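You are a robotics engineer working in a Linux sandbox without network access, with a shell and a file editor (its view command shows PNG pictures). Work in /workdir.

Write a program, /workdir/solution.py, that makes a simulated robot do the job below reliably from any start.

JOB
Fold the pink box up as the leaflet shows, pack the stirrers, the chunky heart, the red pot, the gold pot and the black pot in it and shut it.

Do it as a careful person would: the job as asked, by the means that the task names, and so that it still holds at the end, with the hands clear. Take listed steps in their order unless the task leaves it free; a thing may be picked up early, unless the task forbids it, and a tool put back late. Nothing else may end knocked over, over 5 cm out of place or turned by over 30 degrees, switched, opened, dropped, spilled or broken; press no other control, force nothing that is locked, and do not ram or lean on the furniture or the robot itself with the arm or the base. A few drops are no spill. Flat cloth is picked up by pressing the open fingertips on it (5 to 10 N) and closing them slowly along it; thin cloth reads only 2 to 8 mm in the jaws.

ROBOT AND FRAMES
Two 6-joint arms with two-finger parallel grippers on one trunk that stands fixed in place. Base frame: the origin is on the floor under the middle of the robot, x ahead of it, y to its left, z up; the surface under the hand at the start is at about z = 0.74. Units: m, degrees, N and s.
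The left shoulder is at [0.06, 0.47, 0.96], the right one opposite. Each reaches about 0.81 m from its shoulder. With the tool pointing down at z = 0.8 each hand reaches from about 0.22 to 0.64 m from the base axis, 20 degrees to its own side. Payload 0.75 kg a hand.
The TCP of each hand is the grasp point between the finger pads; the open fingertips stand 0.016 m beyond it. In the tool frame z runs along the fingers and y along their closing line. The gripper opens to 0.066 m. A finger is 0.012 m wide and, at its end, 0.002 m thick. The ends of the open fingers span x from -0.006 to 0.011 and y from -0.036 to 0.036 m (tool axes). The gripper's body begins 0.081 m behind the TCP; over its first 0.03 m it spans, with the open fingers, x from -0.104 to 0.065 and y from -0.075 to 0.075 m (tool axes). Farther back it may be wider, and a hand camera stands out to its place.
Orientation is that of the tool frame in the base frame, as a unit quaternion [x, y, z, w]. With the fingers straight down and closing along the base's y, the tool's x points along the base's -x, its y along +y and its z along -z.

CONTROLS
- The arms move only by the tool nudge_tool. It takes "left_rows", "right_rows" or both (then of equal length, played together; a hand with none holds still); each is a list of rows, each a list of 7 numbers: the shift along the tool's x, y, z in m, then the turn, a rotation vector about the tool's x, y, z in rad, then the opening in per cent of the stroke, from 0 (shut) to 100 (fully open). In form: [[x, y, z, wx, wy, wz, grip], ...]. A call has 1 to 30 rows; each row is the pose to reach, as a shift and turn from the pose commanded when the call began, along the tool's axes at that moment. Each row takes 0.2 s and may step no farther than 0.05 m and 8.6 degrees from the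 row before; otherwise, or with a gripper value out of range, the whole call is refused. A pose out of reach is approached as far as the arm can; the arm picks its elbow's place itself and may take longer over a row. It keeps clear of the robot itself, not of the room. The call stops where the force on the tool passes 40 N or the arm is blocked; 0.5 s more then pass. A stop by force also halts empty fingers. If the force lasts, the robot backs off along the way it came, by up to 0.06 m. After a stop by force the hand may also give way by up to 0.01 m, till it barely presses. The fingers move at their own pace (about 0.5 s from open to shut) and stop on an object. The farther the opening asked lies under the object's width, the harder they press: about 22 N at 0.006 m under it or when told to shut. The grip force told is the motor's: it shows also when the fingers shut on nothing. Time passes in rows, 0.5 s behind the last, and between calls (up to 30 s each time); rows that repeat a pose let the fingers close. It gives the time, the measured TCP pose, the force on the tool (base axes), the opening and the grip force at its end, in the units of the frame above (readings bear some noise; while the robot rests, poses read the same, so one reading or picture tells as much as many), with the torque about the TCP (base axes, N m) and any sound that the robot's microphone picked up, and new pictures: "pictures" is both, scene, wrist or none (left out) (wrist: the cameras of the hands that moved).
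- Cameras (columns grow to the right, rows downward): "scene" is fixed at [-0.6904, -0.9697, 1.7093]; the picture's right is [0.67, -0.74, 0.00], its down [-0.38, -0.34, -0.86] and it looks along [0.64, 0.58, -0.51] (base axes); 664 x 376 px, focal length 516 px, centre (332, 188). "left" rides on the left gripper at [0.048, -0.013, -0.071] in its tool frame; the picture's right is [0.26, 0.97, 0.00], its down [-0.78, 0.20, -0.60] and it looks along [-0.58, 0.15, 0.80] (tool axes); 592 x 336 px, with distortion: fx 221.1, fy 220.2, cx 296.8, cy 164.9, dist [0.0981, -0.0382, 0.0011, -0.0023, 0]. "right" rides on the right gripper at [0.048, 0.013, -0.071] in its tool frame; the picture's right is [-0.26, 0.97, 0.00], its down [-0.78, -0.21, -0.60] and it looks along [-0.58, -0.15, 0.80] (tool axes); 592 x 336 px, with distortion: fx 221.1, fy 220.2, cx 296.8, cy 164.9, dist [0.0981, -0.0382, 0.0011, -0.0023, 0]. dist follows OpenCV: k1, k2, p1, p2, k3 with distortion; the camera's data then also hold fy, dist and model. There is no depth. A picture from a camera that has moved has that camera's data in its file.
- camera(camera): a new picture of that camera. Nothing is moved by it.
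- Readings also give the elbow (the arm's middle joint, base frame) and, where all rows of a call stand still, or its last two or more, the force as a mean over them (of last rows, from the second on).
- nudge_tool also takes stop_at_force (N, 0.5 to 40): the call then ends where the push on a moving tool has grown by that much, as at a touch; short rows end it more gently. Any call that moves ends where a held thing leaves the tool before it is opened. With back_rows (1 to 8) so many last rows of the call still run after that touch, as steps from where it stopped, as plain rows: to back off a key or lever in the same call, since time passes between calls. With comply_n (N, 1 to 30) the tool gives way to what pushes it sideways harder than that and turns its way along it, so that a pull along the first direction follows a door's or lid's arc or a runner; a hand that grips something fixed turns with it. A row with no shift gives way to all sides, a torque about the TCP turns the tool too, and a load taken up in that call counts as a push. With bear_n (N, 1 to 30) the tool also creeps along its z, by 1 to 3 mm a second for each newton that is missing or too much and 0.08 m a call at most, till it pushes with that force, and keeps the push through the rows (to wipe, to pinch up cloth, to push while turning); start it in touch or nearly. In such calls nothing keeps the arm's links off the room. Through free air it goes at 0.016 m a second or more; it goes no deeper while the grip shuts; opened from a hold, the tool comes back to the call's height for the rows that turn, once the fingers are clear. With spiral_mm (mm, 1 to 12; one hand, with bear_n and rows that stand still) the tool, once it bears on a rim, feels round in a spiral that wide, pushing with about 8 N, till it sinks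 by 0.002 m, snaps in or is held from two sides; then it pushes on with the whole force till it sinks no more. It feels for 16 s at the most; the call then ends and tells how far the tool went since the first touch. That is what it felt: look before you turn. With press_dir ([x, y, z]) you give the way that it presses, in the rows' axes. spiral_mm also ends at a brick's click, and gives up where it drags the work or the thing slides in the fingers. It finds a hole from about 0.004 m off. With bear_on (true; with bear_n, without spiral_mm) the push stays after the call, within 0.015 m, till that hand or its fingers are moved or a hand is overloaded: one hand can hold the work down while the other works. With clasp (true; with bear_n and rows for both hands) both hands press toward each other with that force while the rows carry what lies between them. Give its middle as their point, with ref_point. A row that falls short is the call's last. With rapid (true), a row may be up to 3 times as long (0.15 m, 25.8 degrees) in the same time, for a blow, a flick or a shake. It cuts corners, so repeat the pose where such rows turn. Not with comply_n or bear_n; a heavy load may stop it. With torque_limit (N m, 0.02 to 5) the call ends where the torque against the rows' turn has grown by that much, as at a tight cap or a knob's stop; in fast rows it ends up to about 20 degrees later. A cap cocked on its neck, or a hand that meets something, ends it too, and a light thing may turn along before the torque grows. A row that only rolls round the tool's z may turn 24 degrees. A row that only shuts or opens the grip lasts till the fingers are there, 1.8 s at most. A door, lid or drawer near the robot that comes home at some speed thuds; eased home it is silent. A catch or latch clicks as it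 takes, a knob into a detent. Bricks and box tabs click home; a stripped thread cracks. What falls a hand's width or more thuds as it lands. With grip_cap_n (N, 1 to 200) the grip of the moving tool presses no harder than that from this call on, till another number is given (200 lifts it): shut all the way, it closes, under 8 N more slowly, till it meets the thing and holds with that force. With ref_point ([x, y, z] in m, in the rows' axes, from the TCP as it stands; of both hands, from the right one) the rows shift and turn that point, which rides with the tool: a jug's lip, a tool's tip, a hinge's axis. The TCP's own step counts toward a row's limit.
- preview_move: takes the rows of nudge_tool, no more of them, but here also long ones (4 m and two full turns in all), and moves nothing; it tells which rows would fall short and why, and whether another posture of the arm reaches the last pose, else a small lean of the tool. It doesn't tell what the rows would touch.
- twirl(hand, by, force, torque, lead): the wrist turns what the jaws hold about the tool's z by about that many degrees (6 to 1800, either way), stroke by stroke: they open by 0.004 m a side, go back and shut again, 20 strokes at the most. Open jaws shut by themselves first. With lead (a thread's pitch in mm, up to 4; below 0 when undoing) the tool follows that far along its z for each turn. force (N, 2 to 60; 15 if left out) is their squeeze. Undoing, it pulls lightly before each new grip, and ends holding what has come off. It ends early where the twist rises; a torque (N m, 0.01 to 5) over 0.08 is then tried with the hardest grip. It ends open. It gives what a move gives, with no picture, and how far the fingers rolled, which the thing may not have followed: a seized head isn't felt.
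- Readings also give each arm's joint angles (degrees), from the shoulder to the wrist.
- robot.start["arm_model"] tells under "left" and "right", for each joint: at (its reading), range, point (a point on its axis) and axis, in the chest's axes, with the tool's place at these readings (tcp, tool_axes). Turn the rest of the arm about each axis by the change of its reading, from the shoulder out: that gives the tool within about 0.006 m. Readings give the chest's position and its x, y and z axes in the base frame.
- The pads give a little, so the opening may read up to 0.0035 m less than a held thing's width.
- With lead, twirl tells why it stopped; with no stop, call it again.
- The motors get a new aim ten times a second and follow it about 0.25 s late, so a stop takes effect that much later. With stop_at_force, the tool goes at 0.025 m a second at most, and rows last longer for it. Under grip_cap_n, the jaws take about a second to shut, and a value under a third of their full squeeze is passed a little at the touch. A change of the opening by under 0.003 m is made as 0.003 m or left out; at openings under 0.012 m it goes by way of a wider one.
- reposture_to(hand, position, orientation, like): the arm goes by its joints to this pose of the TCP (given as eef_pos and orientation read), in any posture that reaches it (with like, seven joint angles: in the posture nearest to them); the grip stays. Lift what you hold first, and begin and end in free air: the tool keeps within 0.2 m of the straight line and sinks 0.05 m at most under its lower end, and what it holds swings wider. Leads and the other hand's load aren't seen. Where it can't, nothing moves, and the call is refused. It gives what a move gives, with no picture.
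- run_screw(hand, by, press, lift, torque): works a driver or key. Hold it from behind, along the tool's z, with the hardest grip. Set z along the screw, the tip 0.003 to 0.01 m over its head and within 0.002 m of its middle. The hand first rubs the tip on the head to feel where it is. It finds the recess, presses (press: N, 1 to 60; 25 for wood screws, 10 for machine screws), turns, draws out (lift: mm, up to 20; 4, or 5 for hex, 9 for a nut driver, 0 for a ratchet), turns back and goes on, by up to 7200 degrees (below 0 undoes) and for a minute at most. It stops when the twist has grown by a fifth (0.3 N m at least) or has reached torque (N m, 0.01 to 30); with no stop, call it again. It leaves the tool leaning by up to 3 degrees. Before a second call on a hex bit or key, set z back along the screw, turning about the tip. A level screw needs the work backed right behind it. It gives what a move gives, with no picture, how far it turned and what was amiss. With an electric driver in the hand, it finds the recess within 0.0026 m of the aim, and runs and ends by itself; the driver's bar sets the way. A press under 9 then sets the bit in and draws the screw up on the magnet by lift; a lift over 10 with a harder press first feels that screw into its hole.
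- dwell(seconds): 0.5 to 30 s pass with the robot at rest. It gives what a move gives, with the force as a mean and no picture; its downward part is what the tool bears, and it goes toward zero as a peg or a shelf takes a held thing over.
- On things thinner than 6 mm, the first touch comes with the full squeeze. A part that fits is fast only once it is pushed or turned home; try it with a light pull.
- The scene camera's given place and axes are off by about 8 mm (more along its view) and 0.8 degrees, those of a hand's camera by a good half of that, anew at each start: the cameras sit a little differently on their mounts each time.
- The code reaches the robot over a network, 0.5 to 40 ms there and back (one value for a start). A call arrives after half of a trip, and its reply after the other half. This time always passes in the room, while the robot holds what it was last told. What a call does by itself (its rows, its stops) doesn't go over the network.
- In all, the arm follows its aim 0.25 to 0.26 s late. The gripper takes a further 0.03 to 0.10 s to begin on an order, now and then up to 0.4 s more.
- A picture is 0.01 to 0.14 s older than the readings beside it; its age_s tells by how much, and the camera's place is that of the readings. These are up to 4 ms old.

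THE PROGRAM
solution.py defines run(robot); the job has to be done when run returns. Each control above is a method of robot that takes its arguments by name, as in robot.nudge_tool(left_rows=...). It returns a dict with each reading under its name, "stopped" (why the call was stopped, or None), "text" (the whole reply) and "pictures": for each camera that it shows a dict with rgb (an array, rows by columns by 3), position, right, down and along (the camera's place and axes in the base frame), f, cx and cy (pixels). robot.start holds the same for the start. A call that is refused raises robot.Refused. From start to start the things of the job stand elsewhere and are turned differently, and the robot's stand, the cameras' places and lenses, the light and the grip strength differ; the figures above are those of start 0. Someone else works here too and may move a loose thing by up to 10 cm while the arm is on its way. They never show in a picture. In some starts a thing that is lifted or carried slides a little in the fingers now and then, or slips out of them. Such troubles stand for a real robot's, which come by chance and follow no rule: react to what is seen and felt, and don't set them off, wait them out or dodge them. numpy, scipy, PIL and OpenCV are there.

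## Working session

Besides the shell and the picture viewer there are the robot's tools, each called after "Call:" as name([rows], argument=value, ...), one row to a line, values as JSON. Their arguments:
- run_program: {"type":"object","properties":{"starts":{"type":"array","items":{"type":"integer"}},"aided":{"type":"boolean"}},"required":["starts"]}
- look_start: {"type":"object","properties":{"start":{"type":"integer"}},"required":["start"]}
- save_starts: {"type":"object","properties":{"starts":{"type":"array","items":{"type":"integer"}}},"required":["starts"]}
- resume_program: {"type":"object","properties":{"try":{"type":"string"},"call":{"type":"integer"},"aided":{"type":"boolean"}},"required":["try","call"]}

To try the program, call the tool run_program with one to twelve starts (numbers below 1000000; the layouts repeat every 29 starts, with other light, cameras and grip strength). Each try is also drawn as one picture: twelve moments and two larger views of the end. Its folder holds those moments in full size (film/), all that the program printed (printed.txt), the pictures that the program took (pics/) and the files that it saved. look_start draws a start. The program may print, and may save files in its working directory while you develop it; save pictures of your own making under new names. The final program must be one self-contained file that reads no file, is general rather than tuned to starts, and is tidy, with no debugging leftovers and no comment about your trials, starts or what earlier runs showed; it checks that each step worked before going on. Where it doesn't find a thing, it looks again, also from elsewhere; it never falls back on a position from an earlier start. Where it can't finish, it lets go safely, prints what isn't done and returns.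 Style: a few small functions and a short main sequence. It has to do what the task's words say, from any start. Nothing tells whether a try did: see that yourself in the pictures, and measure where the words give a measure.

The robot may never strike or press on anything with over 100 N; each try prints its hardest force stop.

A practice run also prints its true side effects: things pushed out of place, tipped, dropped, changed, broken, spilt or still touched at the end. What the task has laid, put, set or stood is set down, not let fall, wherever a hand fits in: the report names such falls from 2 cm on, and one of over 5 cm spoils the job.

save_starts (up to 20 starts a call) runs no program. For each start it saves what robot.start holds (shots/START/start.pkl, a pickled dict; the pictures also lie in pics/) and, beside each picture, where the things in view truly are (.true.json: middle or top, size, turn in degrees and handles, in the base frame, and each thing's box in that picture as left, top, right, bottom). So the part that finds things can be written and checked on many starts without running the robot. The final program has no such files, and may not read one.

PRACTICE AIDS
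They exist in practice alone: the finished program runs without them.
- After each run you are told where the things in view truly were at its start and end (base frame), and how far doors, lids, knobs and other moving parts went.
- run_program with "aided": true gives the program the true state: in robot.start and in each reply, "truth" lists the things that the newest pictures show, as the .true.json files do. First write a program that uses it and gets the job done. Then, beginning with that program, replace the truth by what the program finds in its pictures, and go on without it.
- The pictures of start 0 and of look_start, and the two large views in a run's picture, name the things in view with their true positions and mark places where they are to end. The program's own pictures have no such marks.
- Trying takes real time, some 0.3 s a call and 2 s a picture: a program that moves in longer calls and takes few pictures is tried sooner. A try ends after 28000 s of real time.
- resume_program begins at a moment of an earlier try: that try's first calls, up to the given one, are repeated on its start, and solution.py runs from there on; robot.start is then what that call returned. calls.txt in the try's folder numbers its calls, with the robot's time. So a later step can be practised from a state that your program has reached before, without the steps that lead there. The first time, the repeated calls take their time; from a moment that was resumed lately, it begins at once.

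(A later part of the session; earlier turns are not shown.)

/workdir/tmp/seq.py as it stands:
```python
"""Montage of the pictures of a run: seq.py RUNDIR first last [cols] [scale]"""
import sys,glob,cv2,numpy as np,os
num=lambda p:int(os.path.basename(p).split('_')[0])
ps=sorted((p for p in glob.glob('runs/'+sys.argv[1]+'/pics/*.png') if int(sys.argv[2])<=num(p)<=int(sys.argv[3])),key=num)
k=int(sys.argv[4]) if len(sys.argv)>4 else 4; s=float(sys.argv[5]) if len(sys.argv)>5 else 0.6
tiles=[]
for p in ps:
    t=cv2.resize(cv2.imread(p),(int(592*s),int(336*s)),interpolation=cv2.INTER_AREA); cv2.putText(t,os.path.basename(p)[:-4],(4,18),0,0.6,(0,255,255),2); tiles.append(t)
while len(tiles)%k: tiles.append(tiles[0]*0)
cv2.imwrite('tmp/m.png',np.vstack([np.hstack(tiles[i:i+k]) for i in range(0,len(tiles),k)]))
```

Call:
run_program(starts=[176,177,178,179,180,181,182,183,184,185])

```text
start 176: the program ran to its end; ended at 1472 s after 742 calls; force stops 2, the hardest at 40 N; side effects: none; picture: runs/106_start176/film.png
truly, at the start (base frame, m): pink box middle [0.379, -0.1, 0.741], turned 153.0 degrees; stirrers middle [0.325, 0.311, 0.748], turned -90.0 degrees; pink box inside top [0.379, -0.102, 0.743], turned 153.0 degrees; chunky heart middle [0.402, 0.305, 0.749], turned -86.0 degrees; red pot middle [0.394, 0.149, 0.755], turned -108.0 degrees; gold pot middle [0.52, 0.116, 0.755], turned 116.0 degrees; black pot middle [0.525, 0.27, 0.755], turned 175.0 degrees; pink box right side middle [0.27, -0.045, 0.741], turned to 0.0 degrees (shut 90.0, open 0.0); pink box right back ear middle [0.22, -0.145, 0.741], turned to 0.0 degrees (shut 90.0, open 0.0); pink box right front ear middle [0.321, 0.055, 0.741], turned to -0.0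 degrees (shut 90.0, open 0.0); pink box back wall middle [0.329, -0.201, 0.741], turned to -0.0 degrees (shut 90.0, open 0.0); pink box front wall middle [0.43, 0.0, 0.741], turned to -0.0 degrees (shut 90.0, open 0.0); pink box wall top middle [0.443, 0.026, 0.741], turned to -0.0 degrees (shut 90.0, open 0.0); pink box inner wall middle [0.455, 0.051, 0.741], turned to -0.0 degrees (shut 90.0, open 0.0); pink box right lid wing middle [0.18, -0.249, 0.741], turned to 0.0 degrees (shut 90.0, open 0.0); pink box left side middle [0.489, -0.155, 0.741], turned to 0.0 degrees (shut 90.0, open 0.0)
truly, at the end (base frame, m): pink box back wall middle [0.38, -0.156, 0.767], turned to 87.7 degrees (shut 90.0, open 0.0); pink box lid middle [0.381, -0.076, 0.789], turned to 94.6 degrees (shut 90.0, open 0.0); pink box wall top middle [0.382, 0.015, 0.792], turned to 91.8 degrees (shut 90.0, open 0.0); pink box right lid wing middle [0.29, -0.072, 0.769], turned to 93.4 degrees (shut 90.0, open 0.0); pink box right side middle [0.285, -0.068, 0.767], turned to 89.7 degrees (shut 90.0, open 0.0); pink box front wall middle [0.382, 0.018, 0.767], turned to 89.4 degrees (shut 90.0, open 0.0); pink box inner wall middle [0.382, 0.011, 0.767], turned to 87.4 degrees (shut 90.0, open 0.0); pink box left side middle [0.478, -0.069, 0.767], turned to 89.7 degrees (shut 90.0, open 0.0); box leaflet middle [0.682, -0.134, 0.873], turned -85.0 degrees
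truly, parts that move: pink box right side turns from 90 (shut) to 0 (open) degrees: 0 at the start, 0 to 135 on the way, 89.7 at the end; pink box right back ear turns from 90 (shut) to 0 (open) degrees: 0 at the start, -1.3 to 148.4 on the way, 89.5 at the end; pink box right front ear turns from 90 (shut) to 0 (open) degrees: -0 at the start, -1.2 to 148.7 on the way, 89.6 at the end; pink box back wall turns from 90 (shut) to 0 (open) degrees: -0 at the start, -0.2 to 90.5 on the way, 87.7 at the end; pink box front wall turns from 90 (shut) to 0 (open) degrees: -0 at the start, -0.8 to 90.6 on the way, 89.4 at the end; pink box wall top turns from 90 (shut) to 0 (open) degrees: -0 at the start, -0.2 to 92.9 on the way, 91.8 at the end; pink box inner wall turns from 90 (shut) to 0 (open) degrees: -0 at the start, -0.7 to 109.6 on the way, 87.4 at the end; pink box right lid wing turns from 90 (shut) to 0 (open) degrees: 0 at the start, 0 to 158.1 on the way, 93.4 at the end

start 177: the program ran to its end; ended at 1428 s after 710 calls; force stops 0; side effects: none; picture: runs/106_start177/film.png
truly, at the start (base frame, m): pink box middle [0.4, -0.047, 0.741], turned 162.0 degrees; stirrers middle [0.489, 0.291, 0.748], turned -86.0 degrees; pink box inside top [0.4, -0.049, 0.743], turned 162.0 degrees; chunky heart middle [0.306, 0.36, 0.749], turned -64.0 degrees; red pot middle [0.431, 0.301, 0.755], turned -57.0 degrees; gold pot middle [0.351, 0.206, 0.755], turned 49.0 degrees; black pot middle [0.558, 0.278, 0.755], turned 60.0 degrees; pink box right side middle [0.284, -0.01, 0.741], turned to 0.0 degrees (shut 90.0, open 0.0); pink box right back ear middle [0.25, -0.117, 0.741], turned to 0.0 degrees (shut 90.0, open 0.0); pink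 box right front ear middle [0.318, 0.097, 0.741], turned to -0.0 degrees (shut 90.0, open 0.0); pink box back wall middle [0.366, -0.154, 0.741], turned to -0.0 degrees (shut 90.0, open 0.0); pink box front wall middle [0.434, 0.06, 0.741], turned to -0.0 degrees (shut 90.0, open 0.0); pink box wall top middle [0.443, 0.088, 0.741], turned to -0.0 degrees (shut 90.0, open 0.0); pink box right lid wing middle [0.226, -0.225, 0.741], turned to 0.0 degrees (shut 90.0, open 0.0); pink box inner wall middle [0.451, 0.115, 0.741], turned to -0.0 degrees (shut 90.0, open 0.0); pink box lid middle [0.334, -0.256, 0.741], turned to 0.0 degrees (shut 90.0, open 0.0)
truly, at the end (base frame, m): pink box back wall middle [0.369, -0.15, 0.767], turned to 87.7 degrees (shut 90.0, open 0.0); pink box lid middle [0.37, -0.069, 0.789], turned to 94.6 degrees (shut 90.0, open 0.0); pink box wall top middle [0.37, 0.021, 0.793], turned to 89.8 degrees (shut 90.0, open 0.0); pink box right lid wing middle [0.278, -0.067, 0.769], turned to 91.5 degrees (shut 90.0, open 0.0); pink box right side middle [0.273, -0.062, 0.767], turned to 89.7 degrees (shut 90.0, open 0.0); pink box front wall middle [0.37, 0.024, 0.767], turned to 89.4 degrees (shut 90.0, open 0.0); pink box inner wall middle [0.37, 0.017, 0.767], turned to 89.4 degrees (shut 90.0, open 0.0); pink box lid flap middle [0.37, 0.013, 0.765], turned to 85.1 degrees (shut 90.0, open 0.0); pink box left side middle [0.466, -0.063, 0.767], turned to 89.7 degrees (shut 90.0, open 0.0)
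truly, parts that move: pink box right side turns from 90 (shut) to 0 (open) degrees: 0 at the start, 0 to 132.5 on the way, 89.7 at the end; pink box right back ear turns from 90 (shut) to 0 (open) degrees: 0 at the start, -1.4 to 147.9 on the way, 89.5 at the end; pink box right front ear turns from 90 (shut) to 0 (open) degrees: -0 at the start, -1.4 to 147.3 on the way, 89.6 at the end; pink box back wall turns from 90 (shut) to 0 (open) degrees: -0 at the start, -0.5 to 90.5 on the way, 87.7 at the end; pink box front wall turns from 90 (shut) to 0 (open) degrees: -0 at the start, -2 to 90.9 on the way, 89.4 at the end; pink box wall top turns from 90 (shut) to 0 (open) degrees: -0 at the start, -0.1 to 93.5 on the way, 89.8 at the end; pink box right lid wing turns from 90 (shut) to 0 (open) degrees: 0 at the start, 0 to 154.4 on the way, 91.5 at the end; pink box inner wall turns from 90 (shut) to 0 (open) degrees: -0 at the start, -1 to 109.7 on the way, 89.4 at the end

start 178: the program ran to its end; ended at 1429 s after 711 calls; force stops 0; side effects: none; picture: runs/106_start178/film.png
truly, at the start (base frame, m): pink box middle [0.428, -0.074, 0.741], turned -180.0 degrees; stirrers middle [0.353, 0.224, 0.748], turned 93.0 degrees; pink box inside top [0.428, -0.076, 0.743], turned -180.0 degrees; chunky heart middle [0.371, 0.36, 0.749], turned 138.0 degrees; red pot middle [0.527, 0.258, 0.755], turned 6.0 degrees; gold pot middle [0.601, 0.267, 0.755], turned 123.0 degrees; black pot middle [0.541, 0.185, 0.755], turned -5.0 degrees; pink box right side middle [0.306, -0.074, 0.741], turned to 0.0 degrees (shut 90.0, open 0.0); pink box right front ear middle [0.306, 0.038, 0.741], turned to -0.0 degrees (shut 90.0, open 0.0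); pink box front wall middle [0.428, 0.038, 0.741], turned to -0.0 degrees (shut 90.0, open 0.0); pink box wall top middle [0.428, 0.067, 0.741], turned to -0.0 degrees (shut 90.0, open 0.0); pink box inner wall middle [0.428, 0.095, 0.741], turned to -0.0 degrees (shut 90.0, open 0.0); pink box right back ear middle [0.306, -0.186, 0.741], turned to 0.0 degrees (shut 90.0, open 0.0); pink box back wall middle [0.428, -0.186, 0.741], turned to -0.0 degrees (shut 90.0, open 0.0); pink box left side middle [0.55, -0.074, 0.741], turned to 0.0 degrees (shut 90.0, open 0.0); pink box left front ear middle [0.55, 0.039, 0.741], turned to -0.0 degrees (shut 90.0, open 0.0)
truly, at the end (base frame, m): pink box back wall middle [0.373, -0.151, 0.767], turned to 87.6 degrees (shut 90.0, open 0.0); pink box lid middle [0.371, -0.071, 0.789], turned to 94.7 degrees (shut 90.0, open 0.0); pink box wall top middle [0.37, 0.02, 0.792], turned to 91.3 degrees (shut 90.0, open 0.0); pink box right lid wing middle [0.278, -0.07, 0.769], turned to 88.0 degrees (shut 90.0, open 0.0); pink box right side middle [0.274, -0.065, 0.767], turned to 89.7 degrees (shut 90.0, open 0.0); pink box front wall middle [0.369, 0.023, 0.767], turned to 89.5 degrees (shut 90.0, open 0.0); pink box inner wall middle [0.37, 0.017, 0.767], turned to 89.0 degrees (shut 90.0, open 0.0); pink box left side middle [0.468, -0.062, 0.767], turned to 89.7 degrees (shut 90.0, open 0.0)
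truly, parts that move: pink box right side turns from 90 (shut) to 0 (open) degrees: 0 at the start, 0 to 132.1 on the way, 89.7 at the end; pink box right front ear turns from 90 (shut) to 0 (open) degrees: -0 at the start, -0.7 to 146.7 on the way, 89.6 at the end; pink box front wall turns from 90 (shut) to 0 (open) degrees: -0 at the start, -1.1 to 90.6 on the way, 89.5 at the end; pink box wall top turns from 90 (shut) to 0 (open) degrees: -0 at the start, -0.1 to 93.7 on the way, 91.3 at the end; pink box inner wall turns from 90 (shut) to 0 (open) degrees: -0 at the start, -0.9 to 109.8 on the way, 89 at the end; pink box right back ear turns from 90 (shut) to 0 (open) degrees: 0 at the start, -0.1 to 148.6 on the way, 89.5 at the end; pink box back wall turns from 90 (shut) to 0 (open) degrees: -0 at the start, -0.6 to 90.5 on the way, 87.6 at the end; pink box left side turns from 90 (shut) to 0 (open) degrees: 0 at the start, 0 to 145.2 on the way, 89.7 at the end

start 179: the program ran to its end; ended at 1401 s after 685 calls; force stops 0; side effects: none; picture: runs/106_start179/film.png
truly, at the start (base frame, m): pink box middle [0.396, -0.075, 0.741], turned 148.0 degrees; stirrers middle [0.395, 0.352, 0.748], turned -92.0 degrees; pink box inside top [0.395, -0.077, 0.743], turned 148.0 degrees; chunky heart middle [0.443, 0.194, 0.749], turned -50.0 degrees; red pot middle [0.322, 0.194, 0.755], turned 56.0 degrees; gold pot middle [0.28, 0.343, 0.755], turned 98.0 degrees; black pot middle [0.545, 0.132, 0.755], turned -78.0 degrees; pink box right side middle [0.292, -0.011, 0.741], turned to 0.0 degrees (shut 90.0, open 0.0); pink box right back ear middle [0.234, -0.107, 0.741], turned to 0.0 degrees (shut 90.0, open 0.0);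 pink box back wall middle [0.338, -0.171, 0.741], turned to -0.0 degrees (shut 90.0, open 0.0); pink box right front ear middle [0.351, 0.084, 0.741], turned to -0.0 degrees (shut 90.0, open 0.0); pink box right lid wing middle [0.185, -0.207, 0.741], turned to 0.0 degrees (shut 90.0, open 0.0); pink box front wall middle [0.455, 0.021, 0.741], turned to -0.0 degrees (shut 90.0, open 0.0); pink box lid middle [0.282, -0.262, 0.741], turned to 0.0 degrees (shut 90.0, open 0.0); pink box wall top middle [0.47, 0.045, 0.741], turned to -0.0 degrees (shut 90.0, open 0.0); pink box left side middle [0.5, -0.139, 0.741], turned to 0.0 degrees (shut 90.0, open 0.0)
truly, at the end (base frame, m): pink box back wall middle [0.38, -0.156, 0.767], turned to 87.7 degrees (shut 90.0, open 0.0); pink box lid middle [0.38, -0.075, 0.789], turned to 94.6 degrees (shut 90.0, open 0.0); pink box right lid wing middle [0.288, -0.074, 0.769], turned to 90.9 degrees (shut 90.0, open 0.0); pink box wall top middle [0.379, 0.015, 0.792], turned to 90.9 degrees (shut 90.0, open 0.0); pink box right side middle [0.283, -0.069, 0.767], turned to 89.7 degrees (shut 90.0, open 0.0); pink box front wall middle [0.379, 0.018, 0.767], turned to 89.4 degrees (shut 90.0, open 0.0); pink box inner wall middle [0.379, 0.011, 0.767], turned to 88.3 degrees (shut 90.0, open 0.0); pink box left side middle [0.476, -0.068, 0.767], turned to 89.7 degrees (shut 90.0, open 0.0)
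truly, parts that move: pink box right side turns from 90 (shut) to 0 (open) degrees: 0 at the start, 0 to 134.2 on the way, 89.7 at the end; pink box right back ear turns from 90 (shut) to 0 (open) degrees: 0 at the start, -0.2 to 147.5 on the way, 89.5 at the end; pink box back wall turns from 90 (shut) to 0 (open) degrees: -0 at the start, -0.3 to 90.5 on the way, 87.7 at the end; pink box right front ear turns from 90 (shut) to 0 (open) degrees: -0 at the start, -0.2 to 147.7 on the way, 89.6 at the end; pink box right lid wing turns from 90 (shut) to 0 (open) degrees: 0 at the start, 0 to 157.3 on the way, 90.9 at the end; pink box front wall turns from 90 (shut) to 0 (open) degrees: -0 at the start, -2.3 to 90.6 on the way, 89.4 at the end; pink box lid turns from 90 (shut) to 0 (open) degrees: 0 at the start, -1.2 to 94.7 on the way, 94.6 at the end; pink box wall top turns from 90 (shut) to 0 (open) degrees: -0 at the start, -0.1 to 94 on the way, 90.9 at the end

start 180: the program ran to its end; ended at 1459 s after 730 calls; force stops 0; side effects: none; picture: runs/106_start180/film.png
truly, at the start (base frame, m): pink box middle [0.418, -0.027, 0.741], turned 179.0 degrees; stirrers middle [0.563, 0.289, 0.748], turned -175.0 degrees; pink box inside top [0.418, -0.029, 0.743], turned 179.0 degrees; chunky heart middle [0.38, 0.311, 0.749], turned -162.0 degrees; gold pot middle [0.284, 0.333, 0.755], turned -79.0 degrees; black pot middle [0.385, 0.194, 0.755], turned 39.0 degrees; pink box right side middle [0.296, -0.024, 0.741], turned to 0.0 degrees (shut 90.0, open 0.0); pink box right back ear middle [0.294, -0.136, 0.741], turned to 0.0 degrees (shut 90.0, open 0.0); pink box back wall middle [0.416, -0.139, 0.741], turned to -0.0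 degrees (shut 90.0, open 0.0); pink box right front ear middle [0.299, 0.088, 0.741], turned to -0.0 degrees (shut 90.0, open 0.0); pink box front wall middle [0.421, 0.085, 0.741], turned to -0.0 degrees (shut 90.0, open 0.0); pink box wall top middle [0.421, 0.114, 0.741], turned to -0.0 degrees (shut 90.0, open 0.0); pink box left side middle [0.54, -0.03, 0.741], turned to 0.0 degrees (shut 90.0, open 0.0); pink box inner wall middle [0.422, 0.143, 0.741], turned to -0.0 degrees (shut 90.0, open 0.0); pink box right lid wing middle [0.302, -0.247, 0.741], turned to 0.0 degrees (shut 90.0, open 0.0); pink box left back ear middle [0.538, -0.141, 0.741], turned to 0.0 degrees (shut 90.0, open 0.0)
truly, at the end (base frame, m): pink box back wall middle [0.37, -0.15, 0.767], turned to 87.7 degrees (shut 90.0, open 0.0); pink box lid middle [0.369, -0.07, 0.789], turned to 94.7 degrees (shut 90.0, open 0.0); pink box wall top middle [0.368, 0.021, 0.793], turned to 90.1 degrees (shut 90.0, open 0.0); pink box right lid wing middle [0.277, -0.068, 0.769], turned to 88.0 degrees (shut 90.0, open 0.0); pink box right side middle [0.273, -0.064, 0.767], turned to 89.7 degrees (shut 90.0, open 0.0); pink box front wall middle [0.368, 0.024, 0.767], turned to 89.4 degrees (shut 90.0, open 0.0); pink box inner wall middle [0.368, 0.017, 0.767], turned to 89.1 degrees (shut 90.0, open 0.0); pink box left side middle [0.466, -0.062, 0.767], turned to 89.7 degrees (shut 90.0, open 0.0)
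truly, parts that move: pink box right side turns from 90 (shut) to 0 (open) degrees: 0 at the start, 0 to 130.1 on the way, 89.7 at the end; pink box right back ear turns from 90 (shut) to 0 (open) degrees: 0 at the start, 0 to 146.2 on the way, 89.5 at the end; pink box back wall turns from 90 (shut) to 0 (open) degrees: -0 at the start, -0.2 to 90.5 on the way, 87.7 at the end; pink box right front ear turns from 90 (shut) to 0 (open) degrees: -0 at the start, -0.5 to 146.2 on the way, 89.6 at the end; pink box front wall turns from 90 (shut) to 0 (open) degrees: -0 at the start, -1.3 to 93.4 on the way, 89.4 at the end; pink box wall top turns from 90 (shut) to 0 (open) degrees: -0 at the start, -0.1 to 93.9 on the way, 90.1 at the end; pink box left side turns from 90 (shut) to 0 (open) degrees: 0 at the start, 0 to 142.2 on the way, 89.7 at the end; pink box inner wall turns from 90 (shut) to 0 (open) degrees: -0 at the start, -0.8 to 109.7 on the way, 89.1 at the end

start 181: the program ran to its end; ended at 752 s after 379 calls; force stops 0; side effects: kit box right back ear is still touched; picture: runs/106_start181/film.png
truly, at the start (base frame, m): pink box middle [0.414, -0.136, 0.741], turned 170.0 degrees; stirrers middle [0.528, 0.24, 0.748], turned -75.0 degrees; pink box inside top [0.414, -0.138, 0.743], turned 170.0 degrees; chunky heart middle [0.631, 0.252, 0.749], turned 89.0 degrees; red pot middle [0.349, 0.149, 0.755], turned 163.0 degrees; gold pot middle [0.499, 0.35, 0.755], turned 85.0 degrees; black pot middle [0.485, 0.124, 0.755], turned 43.0 degrees; pink box right side middle [0.293, -0.116, 0.741], turned to 0.0 degrees (shut 90.0, open 0.0); pink box right front ear middle [0.312, -0.005, 0.741], turned to -0.0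 degrees (shut 90.0, open 0.0); pink box front wall middle [0.433, -0.026, 0.741], turned to -0.0 degrees (shut 90.0, open 0.0); pink box wall top middle [0.438, 0.003, 0.741], turned to -0.0 degrees (shut 90.0, open 0.0); pink box inner wall middle [0.442, 0.031, 0.741], turned to -0.0 degrees (shut 90.0, open 0.0); pink box right back ear middle [0.275, -0.226, 0.741], turned to 0.0 degrees (shut 90.0, open 0.0); pink box back wall middle [0.395, -0.247, 0.741], turned to -0.0 degrees (shut 90.0, open 0.0); pink box left side middle [0.534, -0.157, 0.741], turned to 0.0 degrees (shut 90.0, open 0.0); pink box left front ear middle [0.553, -0.046, 0.741], turned to -0.0 degrees (shut 90.0, open 0.0)
truly, at the end (base frame, m): pink box middle [0.326, -0.238, 0.742], turned 152.0 degrees; stirrers middle [0.528, 0.24, 0.748], turned -75.0 degrees; pink box inside top [0.326, -0.239, 0.743], turned 152.0 degrees; chunky heart middle [0.631, 0.252, 0.749], turned 89.0 degrees; red pot middle [0.349, 0.149, 0.755], turned 163.0 degrees; gold pot middle [0.499, 0.35, 0.755], turned 85.0 degrees; black pot middle [0.485, 0.124, 0.755], turned 43.0 degrees; pink box left back ear middle [0.349, -0.346, 0.771], turned to 86.7 degrees (shut 90.0, open 0.0); pink box left side middle [0.414, -0.285, 0.767], turned to 82.5 degrees (shut 90.0, open 0.0); pink box right back ear middle [0.188, -0.289, 0.768], turned to 10.0 degrees (shut 90.0, open 0.0); pink box back wall middle [0.273, -0.336, 0.742], turned to -0.2 degrees (shut 90.0, open 0.0); pink box right side middle [0.236, -0.189, 0.767], turned to 76.8 degrees (shut 90.0, open 0.0); pink box left front ear middle [0.429, -0.196, 0.771], turned to 86.4 degrees (shut 90.0, open 0.0); pink box right front ear middle [0.302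, -0.128, 0.773], turned to 86.4 degrees (shut 90.0, open 0.0); pink box lid middle [0.222, -0.43, 0.742], turned to -0.2 degrees (shut 90.0, open 0.0); pink box front wall middle [0.38, -0.139, 0.742], turned to 0.5 degrees (shut 90.0, open 0.0)
truly, parts that move: pink box right side turns from 90 (shut) to 0 (open) degrees: 0 at the start, 0 to 136.4 on the way, 76.8 at the end; pink box right front ear turns from 90 (shut) to 0 (open) degrees: -0 at the start, -1.3 to 145.9 on the way, 86.4 at the end; pink box front wall turns from 90 (shut) to 0 (open) degrees: -0 at the start, -2.7 to 5.9 on the way, 0.5 at the end; pink box wall top turns from 90 (shut) to 0 (open) degrees: -0 at the start, -0.1 to 0.7 on the way, -0 at the end; pink box inner wall turns from 90 (shut) to 0 (open) degrees: -0 at the start, -0 to 1.3 on the way, 0 at the end; pink box right back ear turns from 90 (shut) to 0 (open) degrees: 0 at the start, -1.3 to 19.2 on the way, 10 at the end; pink box back wall turns from 90 (shut) to 0 (open) degrees: -0 at the start, -2.3 to 0.7 on the way, -0.2 at the end; pink box left side turns from 90 (shut) to 0 (open) degrees: 0 at the start, 0 to 142.6 on the way, 82.5 at the end
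Stopped: the left arm does not reach [ 0.484 -0.103  0.852]. Not done: fold ears, raise front, roll inner wall, raise back, crease lid, pack things, shut lid

start 182: the program ran to its end; ended at 1432 s after 709 calls; force stops 1, the hardest at 42 N; side effects: none; picture: runs/106_start182/film.png
truly, at the start (base frame, m): pink box middle [0.33, -0.06, 0.741], turned 152.0 degrees; stirrers middle [0.371, 0.363, 0.748], turned -174.0 degrees; pink box inside top [0.33, -0.062, 0.743], turned 152.0 degrees; chunky heart middle [0.565, 0.283, 0.749], turned 124.0 degrees; red pot middle [0.477, 0.354, 0.755], turned -44.0 degrees; gold pot middle [0.345, 0.183, 0.755], turned -3.0 degrees; black pot middle [0.472, 0.25, 0.755], turned 11.0 degrees; pink box right side middle [0.222, -0.003, 0.741], turned to 0.0 degrees (shut 90.0, open 0.0); pink box right front ear middle [0.275, 0.096, 0.741], turned to -0.0 degrees (shut 90.0, open 0.0); pink box front wall middle [0.383, 0.039, 0.741], turned to -0.0 degrees (shut 90.0, open 0.0); pink box wall top middle [0.396, 0.065, 0.741], turned to -0.0 degrees (shut 90.0, open 0.0); pink box inner wall middle [0.41, 0.09, 0.741], turned to -0.0 degrees (shut 90.0, open 0.0); pink box back wall middle [0.278, -0.159, 0.741], turned to -0.0 degrees (shut 90.0, open 0.0); pink box left side middle [0.438, -0.117, 0.741], turned to 0.0 degrees (shut 90.0, open 0.0); pink box left front ear middle [0.491, -0.018, 0.741], turned to -0.0 degrees (shut 90.0, open 0.0); pink box left back ear middle [0.386, -0.216, 0.741], turned to 0.0 degrees (shut 90.0, open 0.0)
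truly, at the end (base frame, m): pink box back wall middle [0.378, -0.153, 0.767], turned to 87.7 degrees (shut 90.0, open 0.0); pink box lid middle [0.378, -0.073, 0.789], turned to 94.7 degrees (shut 90.0, open 0.0); pink box wall top middle [0.378, 0.018, 0.793], turned to 88.6 degrees (shut 90.0, open 0.0); pink box right lid wing middle [0.287, -0.07, 0.769], turned to 94.0 degrees (shut 90.0, open 0.0); pink box right side middle [0.281, -0.065, 0.767], turned to 89.7 degrees (shut 90.0, open 0.0); pink box front wall middle [0.378, 0.021, 0.767], turned to 89.4 degrees (shut 90.0, open 0.0); pink box inner wall middle [0.378, 0.014, 0.768], turned to 90.6 degrees (shut 90.0, open 0.0); pink box left side middle [0.474, -0.066, 0.767], turned to 89.7 degrees (shut 90.0, open 0.0)
truly, parts that move: pink box right side turns from 90 (shut) to 0 (open) degrees: 0 at the start, 0 to 129.1 on the way, 89.7 at the end; pink box right front ear turns from 90 (shut) to 0 (open) degrees: -0 at the start, -1.3 to 147.5 on the way, 89.6 at the end; pink box front wall turns from 90 (shut) to 0 (open) degrees: -0 at the start, -1.3 to 90.8 on the way, 89.4 at the end; pink box wall top turns from 90 (shut) to 0 (open) degrees: -0 at the start, -0.1 to 92.2 on the way, 88.6 at the end; pink box inner wall turns from 90 (shut) to 0 (open) degrees: -0 at the start, -1.1 to 110.1 on the way, 90.6 at the end; pink box back wall turns from 90 (shut) to 0 (open) degrees: -0 at the start, -0.2 to 90.5 on the way, 87.7 at the end; pink box left side turns from 90 (shut) to 0 (open) degrees: 0 at the start, 0 to 142 on the way, 89.7 at the end; pink box left front ear turns from 90 (shut) to 0 (open) degrees: -0 at the start, -16.5 to 147.1 on the way, 89.6 at the end

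start 183: the program ran to its end; ended at 1410 s after 718 calls; force stops 0; side effects: none; picture: runs/106_start183/film.png
truly, at the start (base frame, m): pink box middle [0.446, -0.141, 0.741], turned 158.0 degrees; stirrers middle [0.477, 0.207, 0.748], turned 13.0 degrees; pink box inside top [0.446, -0.142, 0.743], turned 158.0 degrees; chunky heart middle [0.331, 0.122, 0.749], turned -47.0 degrees; red pot middle [0.543, 0.113, 0.755], turned 64.0 degrees; gold pot middle [0.345, 0.326, 0.755], turned 81.0 degrees; black pot middle [0.654, 0.201, 0.755], turned -97.0 degrees; pink box right side middle [0.333, -0.095, 0.741], turned to 0.0 degrees (shut 90.0, open 0.0); pink box right front ear middle [0.376, 0.009, 0.741], turned to -0.0 degrees (shut 90.0, open 0.0); pink box right back ear middle [0.291, -0.198, 0.741], turned to 0.0 degrees (shut 90.0, open 0.0); pink box front wall middle [0.489, -0.037, 0.741], turned to -0.0 degrees (shut 90.0, open 0.0); pink box wall top middle [0.5, -0.01, 0.741], turned to -0.0 degrees (shut 90.0, open 0.0); pink box back wall middle [0.404, -0.245, 0.741], turned to -0.0 degrees (shut 90.0, open 0.0); pink box inner wall middle [0.511, 0.016, 0.741], turned to -0.0 degrees (shut 90.0, open 0.0); pink box right lid wing middle [0.259, -0.304, 0.741], turned to 0.0 degrees (shut 90.0, open 0.0); pink box left side middle [0.56, -0.187, 0.741], turned to 0.0 degrees (shut 90.0, open 0.0)
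truly, at the end (base frame, m): pink box back wall middle [0.373, -0.152, 0.767], turned to 87.7 degrees (shut 90.0, open 0.0); pink box lid middle [0.372, -0.071, 0.789], turned to 94.6 degrees (shut 90.0, open 0.0); pink box wall top middle [0.372, 0.019, 0.793], turned to 89.4 degrees (shut 90.0, open 0.0); pink box right lid wing middle [0.281, -0.069, 0.769], turned to 92.8 degrees (shut 90.0, open 0.0); pink box right side middle [0.276, -0.065, 0.767], turned to 89.7 degrees (shut 90.0, open 0.0); pink box front wall middle [0.372, 0.023, 0.767], turned to 89.4 degrees (shut 90.0, open 0.0); pink box inner wall middle [0.372, 0.016, 0.767], turned to 89.8 degrees (shut 90.0, open 0.0); pink box left side middle [0.469, -0.063, 0.767], turned to 89.7 degrees (shut 90.0, open 0.0)
truly, parts that move: pink box right side turns from 90 (shut) to 0 (open) degrees: 0 at the start, 0 to 131 on the way, 89.7 at the end; pink box right front ear turns from 90 (shut) to 0 (open) degrees: -0 at the start, -0.4 to 147.1 on the way, 89.6 at the end; pink box right back ear turns from 90 (shut) to 0 (open) degrees: 0 at the start, -0.2 to 148.2 on the way, 89.5 at the end; pink box front wall turns from 90 (shut) to 0 (open) degrees: -0 at the start, -2.2 to 90.6 on the way, 89.4 at the end; pink box wall top turns from 90 (shut) to 0 (open) degrees: -0 at the start, -0.1 to 93 on the way, 89.4 at the end; pink box back wall turns from 90 (shut) to 0 (open) degrees: -0 at the start, -1.6 to 90.5 on the way, 87.7 at the end; pink box inner wall turns from 90 (shut) to 0 (open) degrees: -0 at the start, -1.1 to 109.8 on the way, 89.8 at the end; pink box right lid wing turns from 90 (shut) to 0 (open) degrees: 0 at the start, 0 to 157.5 on the way, 92.8 at the end

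start 184: the program ran to its end; ended at 1377 s after 677 calls; force stops 0; side effects: none; picture: runs/106_start184/film.png
truly, at the start (base frame, m): pink box middle [0.427, -0.152, 0.741], turned 175.0 degrees; stirrers middle [0.451, 0.107, 0.748], turned -165.0 degrees; pink box inside top [0.427, -0.153, 0.743], turned 175.0 degrees; chunky heart middle [0.325, 0.323, 0.749], turned 41.0 degrees; red pot middle [0.317, 0.232, 0.755], turned 138.0 degrees; gold pot middle [0.64, 0.243, 0.755], turned 167.0 degrees; black pot middle [0.493, 0.285, 0.755], turned 2.0 degrees; pink box right front ear middle [0.315, -0.029, 0.741], turned to -0.0 degrees (shut 90.0, open 0.0); pink box front wall middle [0.437, -0.04, 0.741], turned to -0.0 degrees (shut 90.0, open 0.0); pink box wall top middle [0.439, -0.011, 0.741], turned to -0.0 degrees (shut 90.0, open 0.0); pink box inner wall middle [0.442, 0.017, 0.741], turned to -0.0 degrees (shut 90.0, open 0.0); pink box right side middle [0.305, -0.141, 0.741], turned to 0.0 degrees (shut 90.0, open 0.0); pink box left front ear middle [0.558, -0.05, 0.741], turned to -0.0 degrees (shut 90.0, open 0.0); pink box right back ear middle [0.296, -0.252, 0.741], turned to 0.0 degrees (shut 90.0, open 0.0); pink box left side middle [0.549, -0.162, 0.741], turned to 0.0 degrees (shut 90.0, open 0.0); pink box back wall middle [0.417, -0.264, 0.741], turned to -0.0 degrees (shut 90.0, open 0.0)
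truly, at the end (base frame, m): pink box back wall middle [0.374, -0.158, 0.767], turned to 87.6 degrees (shut 90.0, open 0.0); pink box lid middle [0.375, -0.077, 0.789], turned to 94.7 degrees (shut 90.0, open 0.0); pink box wall top middle [0.375, 0.014, 0.793], turned to 90.2 degrees (shut 90.0, open 0.0); pink box right lid wing middle [0.283, -0.074, 0.769], turned to 92.0 degrees (shut 90.0, open 0.0); pink box right side middle [0.278, -0.069, 0.767], turned to 89.7 degrees (shut 90.0, open 0.0); pink box front wall middle [0.375, 0.017, 0.767], turned to 89.4 degrees (shut 90.0, open 0.0); pink box inner wall middle [0.375, 0.01, 0.767], turned to 89.0 degrees (shut 90.0, open 0.0); pink box left side middle [0.471, -0.071, 0.767], turned to 89.7 degrees (shut 90.0, open 0.0)
truly, parts that move: pink box right front ear turns from 90 (shut) to 0 (open) degrees: -0 at the start, -0.8 to 147.5 on the way, 89.6 at the end; pink box front wall turns from 90 (shut) to 0 (open) degrees: -0 at the start, -1 to 92.2 on the way, 89.4 at the end; pink box wall top turns from 90 (shut) to 0 (open) degrees: -0 at the start, -0.1 to 94 on the way, 90.2 at the end; pink box inner wall turns from 90 (shut) to 0 (open) degrees: -0 at the start, -0.8 to 109.8 on the way, 89 at the end; pink box right side turns from 90 (shut) to 0 (open) degrees: 0 at the start, 0 to 127 on the way, 89.7 at the end; pink box left front ear turns from 90 (shut) to 0 (open) degrees: -0 at the start, -9.7 to 146.4 on the way, 89.6 at the end; pink box right back ear turns from 90 (shut) to 0 (open) degrees: 0 at the start, 0 to 147.9 on the way, 89.5 at the end; pink box left side turns from 90 (shut) to 0 (open) degrees: 0 at the start, 0 to 139.3 on the way, 89.7 at the end

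start 185: the program ran to its end; ended at 1405 s after 697 calls; force stops 0; side effects: none; picture: runs/106_start185/film.png
truly, at the start (base frame, m): pink box middle [0.345, -0.037, 0.741], turned 166.0 degrees; stirrers middle [0.307, 0.361, 0.748], turned 99.0 degrees; pink box inside top [0.344, -0.039, 0.743], turned 166.0 degrees; chunky heart middle [0.427, 0.291, 0.749], turned -54.0 degrees; red pot middle [0.362, 0.205, 0.755], turned 173.0 degrees; gold pot middle [0.585, 0.246, 0.755], turned 53.0 degrees; black pot middle [0.507, 0.189, 0.755], turned -34.0 degrees; pink box right side middle [0.226, -0.008, 0.741], turned to 0.0 degrees (shut 90.0, open 0.0); pink box right front ear middle [0.254, 0.101, 0.741], turned to -0.0 degrees (shut 90.0, open 0.0); pink box front wall middle [0.372, 0.072, 0.741], turned to -0.0 degrees (shut 90.0, open 0.0); pink box wall top middle [0.379, 0.1, 0.741], turned to -0.0 degrees (shut 90.0, open 0.0); pink box inner wall middle [0.386, 0.127, 0.741], turned to -0.0 degrees (shut 90.0, open 0.0); pink box right back ear middle [0.199, -0.116, 0.741], turned to 0.0 degrees (shut 90.0, open 0.0); pink box back wall middle [0.318, -0.146, 0.741], turned to -0.0 degrees (shut 90.0, open 0.0); pink box left side middle [0.463, -0.067, 0.741], turned to 0.0 degrees (shut 90.0, open 0.0); pink box left front ear middle [0.49, 0.042, 0.741], turned to -0.0 degrees (shut 90.0, open 0.0)
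truly, at the end (base frame, m): pink box back wall middle [0.371, -0.157, 0.767], turned to 87.7 degrees (shut 90.0, open 0.0); pink box lid middle [0.372, -0.076, 0.789], turned to 94.6 degrees (shut 90.0, open 0.0); pink box wall top middle [0.373, 0.014, 0.793], turned to 88.0 degrees (shut 90.0, open 0.0); pink box right lid wing middle [0.28, -0.073, 0.769], turned to 91.0 degrees (shut 90.0, open 0.0); pink box right side middle [0.275, -0.068, 0.767], turned to 89.7 degrees (shut 90.0, open 0.0); pink box front wall middle [0.373, 0.017, 0.767], turned to 89.4 degrees (shut 90.0, open 0.0); pink box inner wall middle [0.373, 0.01, 0.768], turned to 91.2 degrees (shut 90.0, open 0.0); pink box left side middle [0.469, -0.07, 0.767], turned to 89.7 degrees (shut 90.0, open 0.0)
truly, parts that move: pink box right side turns from 90 (shut) to 0 (open) degrees: 0 at the start, 0 to 128.2 on the way, 89.7 at the end; pink box right front ear turns from 90 (shut) to 0 (open) degrees: -0 at the start, -0 to 147.9 on the way, 89.6 at the end; pink box front wall turns from 90 (shut) to 0 (open) degrees: -0 at the start, -1.7 to 91.1 on the way, 89.4 at the end; pink box wall top turns from 90 (shut) to 0 (open) degrees: -0 at the start, -0.1 to 91.5 on the way, 88 at the end; pink box inner wall turns from 90 (shut) to 0 (open) degrees: -0 at the start, -1.3 to 109.9 on the way, 91.2 at the end; pink box right back ear turns from 90 (shut) to 0 (open) degrees: 0 at the start, 0 to 148 on the way, 89.5 at the end; pink box back wall turns from 90 (shut) to 0 (open) degrees: -0 at the start, -0.1 to 90.5 on the way, 87.7 at the end; pink box left side turns from 90 (shut) to 0 (open) degrees: 0 at the start, 0 to 140.4 on the way, 89.7 at the end
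```

```bash
cd /workdir && cp solution.py tmp/final_ok_106.py && rm -rf tmp/v3_106 && cp -r v3 tmp/v3_106; ls runs/106_start181/pics | grep png | tr '\n' ' ' | sed 's/.png//g' | cut -c130-; echo; sed -n '195,262p' runs/106_start181/calls.txt | awk '{printf "%s:%s%s ", $1,$2,substr($4,1,1)}'; python3 tmp/seq.py 106_start181 225 500 5 0.5
```

```text
ight 038_right 060_right 082_right 100_right 103_right 112_right 114_right 130_right 150_right 165_right 182_right 204_right 222_right 225_right 233_right 235_right 252_right 254_right 262_right 264_right 281_right 294_right 298_right 315_right 317_right 328_right 346_right 364_right 382_right 391_right 406_right 417_right 421_right 

195:364.3n 196:366.4n 197:366.5c 198:368.7n 199:368.8c 200:371.0n 201:372.1n 202:373.3n 203:374.2n 204:375.4n 205:377.8n 206:379.1n 207:380.5n 208:381.8n 209:391.4d 210:392.9n 211:395.0n 212:396.2n 213:398.3n 214:398.3c 215:400.7n 216:400.7c 217:403.0n 218:404.1n 219:405.2n 220:407.0n 221:408.0n 222:409.1n 223:411.3n 224:411.3c 225:413.5n 226:413.6c 227:417.4n 228:418.5n 229:419.7n 230:420.6n 231:422.7n 232:423.9n 233:424.6n 234:431.3n 235:433.2n 236:441.7d 237:444.8n 238:446.0n 239:447.1n 240:450.9n 241:450.9c 242:457.9n 243:459.0n 244:460.1n 245:461.4n 246:467.9n 247:469.8n 248:478.4d 249:481.3n 250:482.6n 251:483.7n 252:487.4n 253:487.4c 254:488.7n 255:490.0n 256:492.2n 257:492.2c 258:494.5n 259:495.6n 260:496.7n 261:497.7n 262:499.8n 
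```

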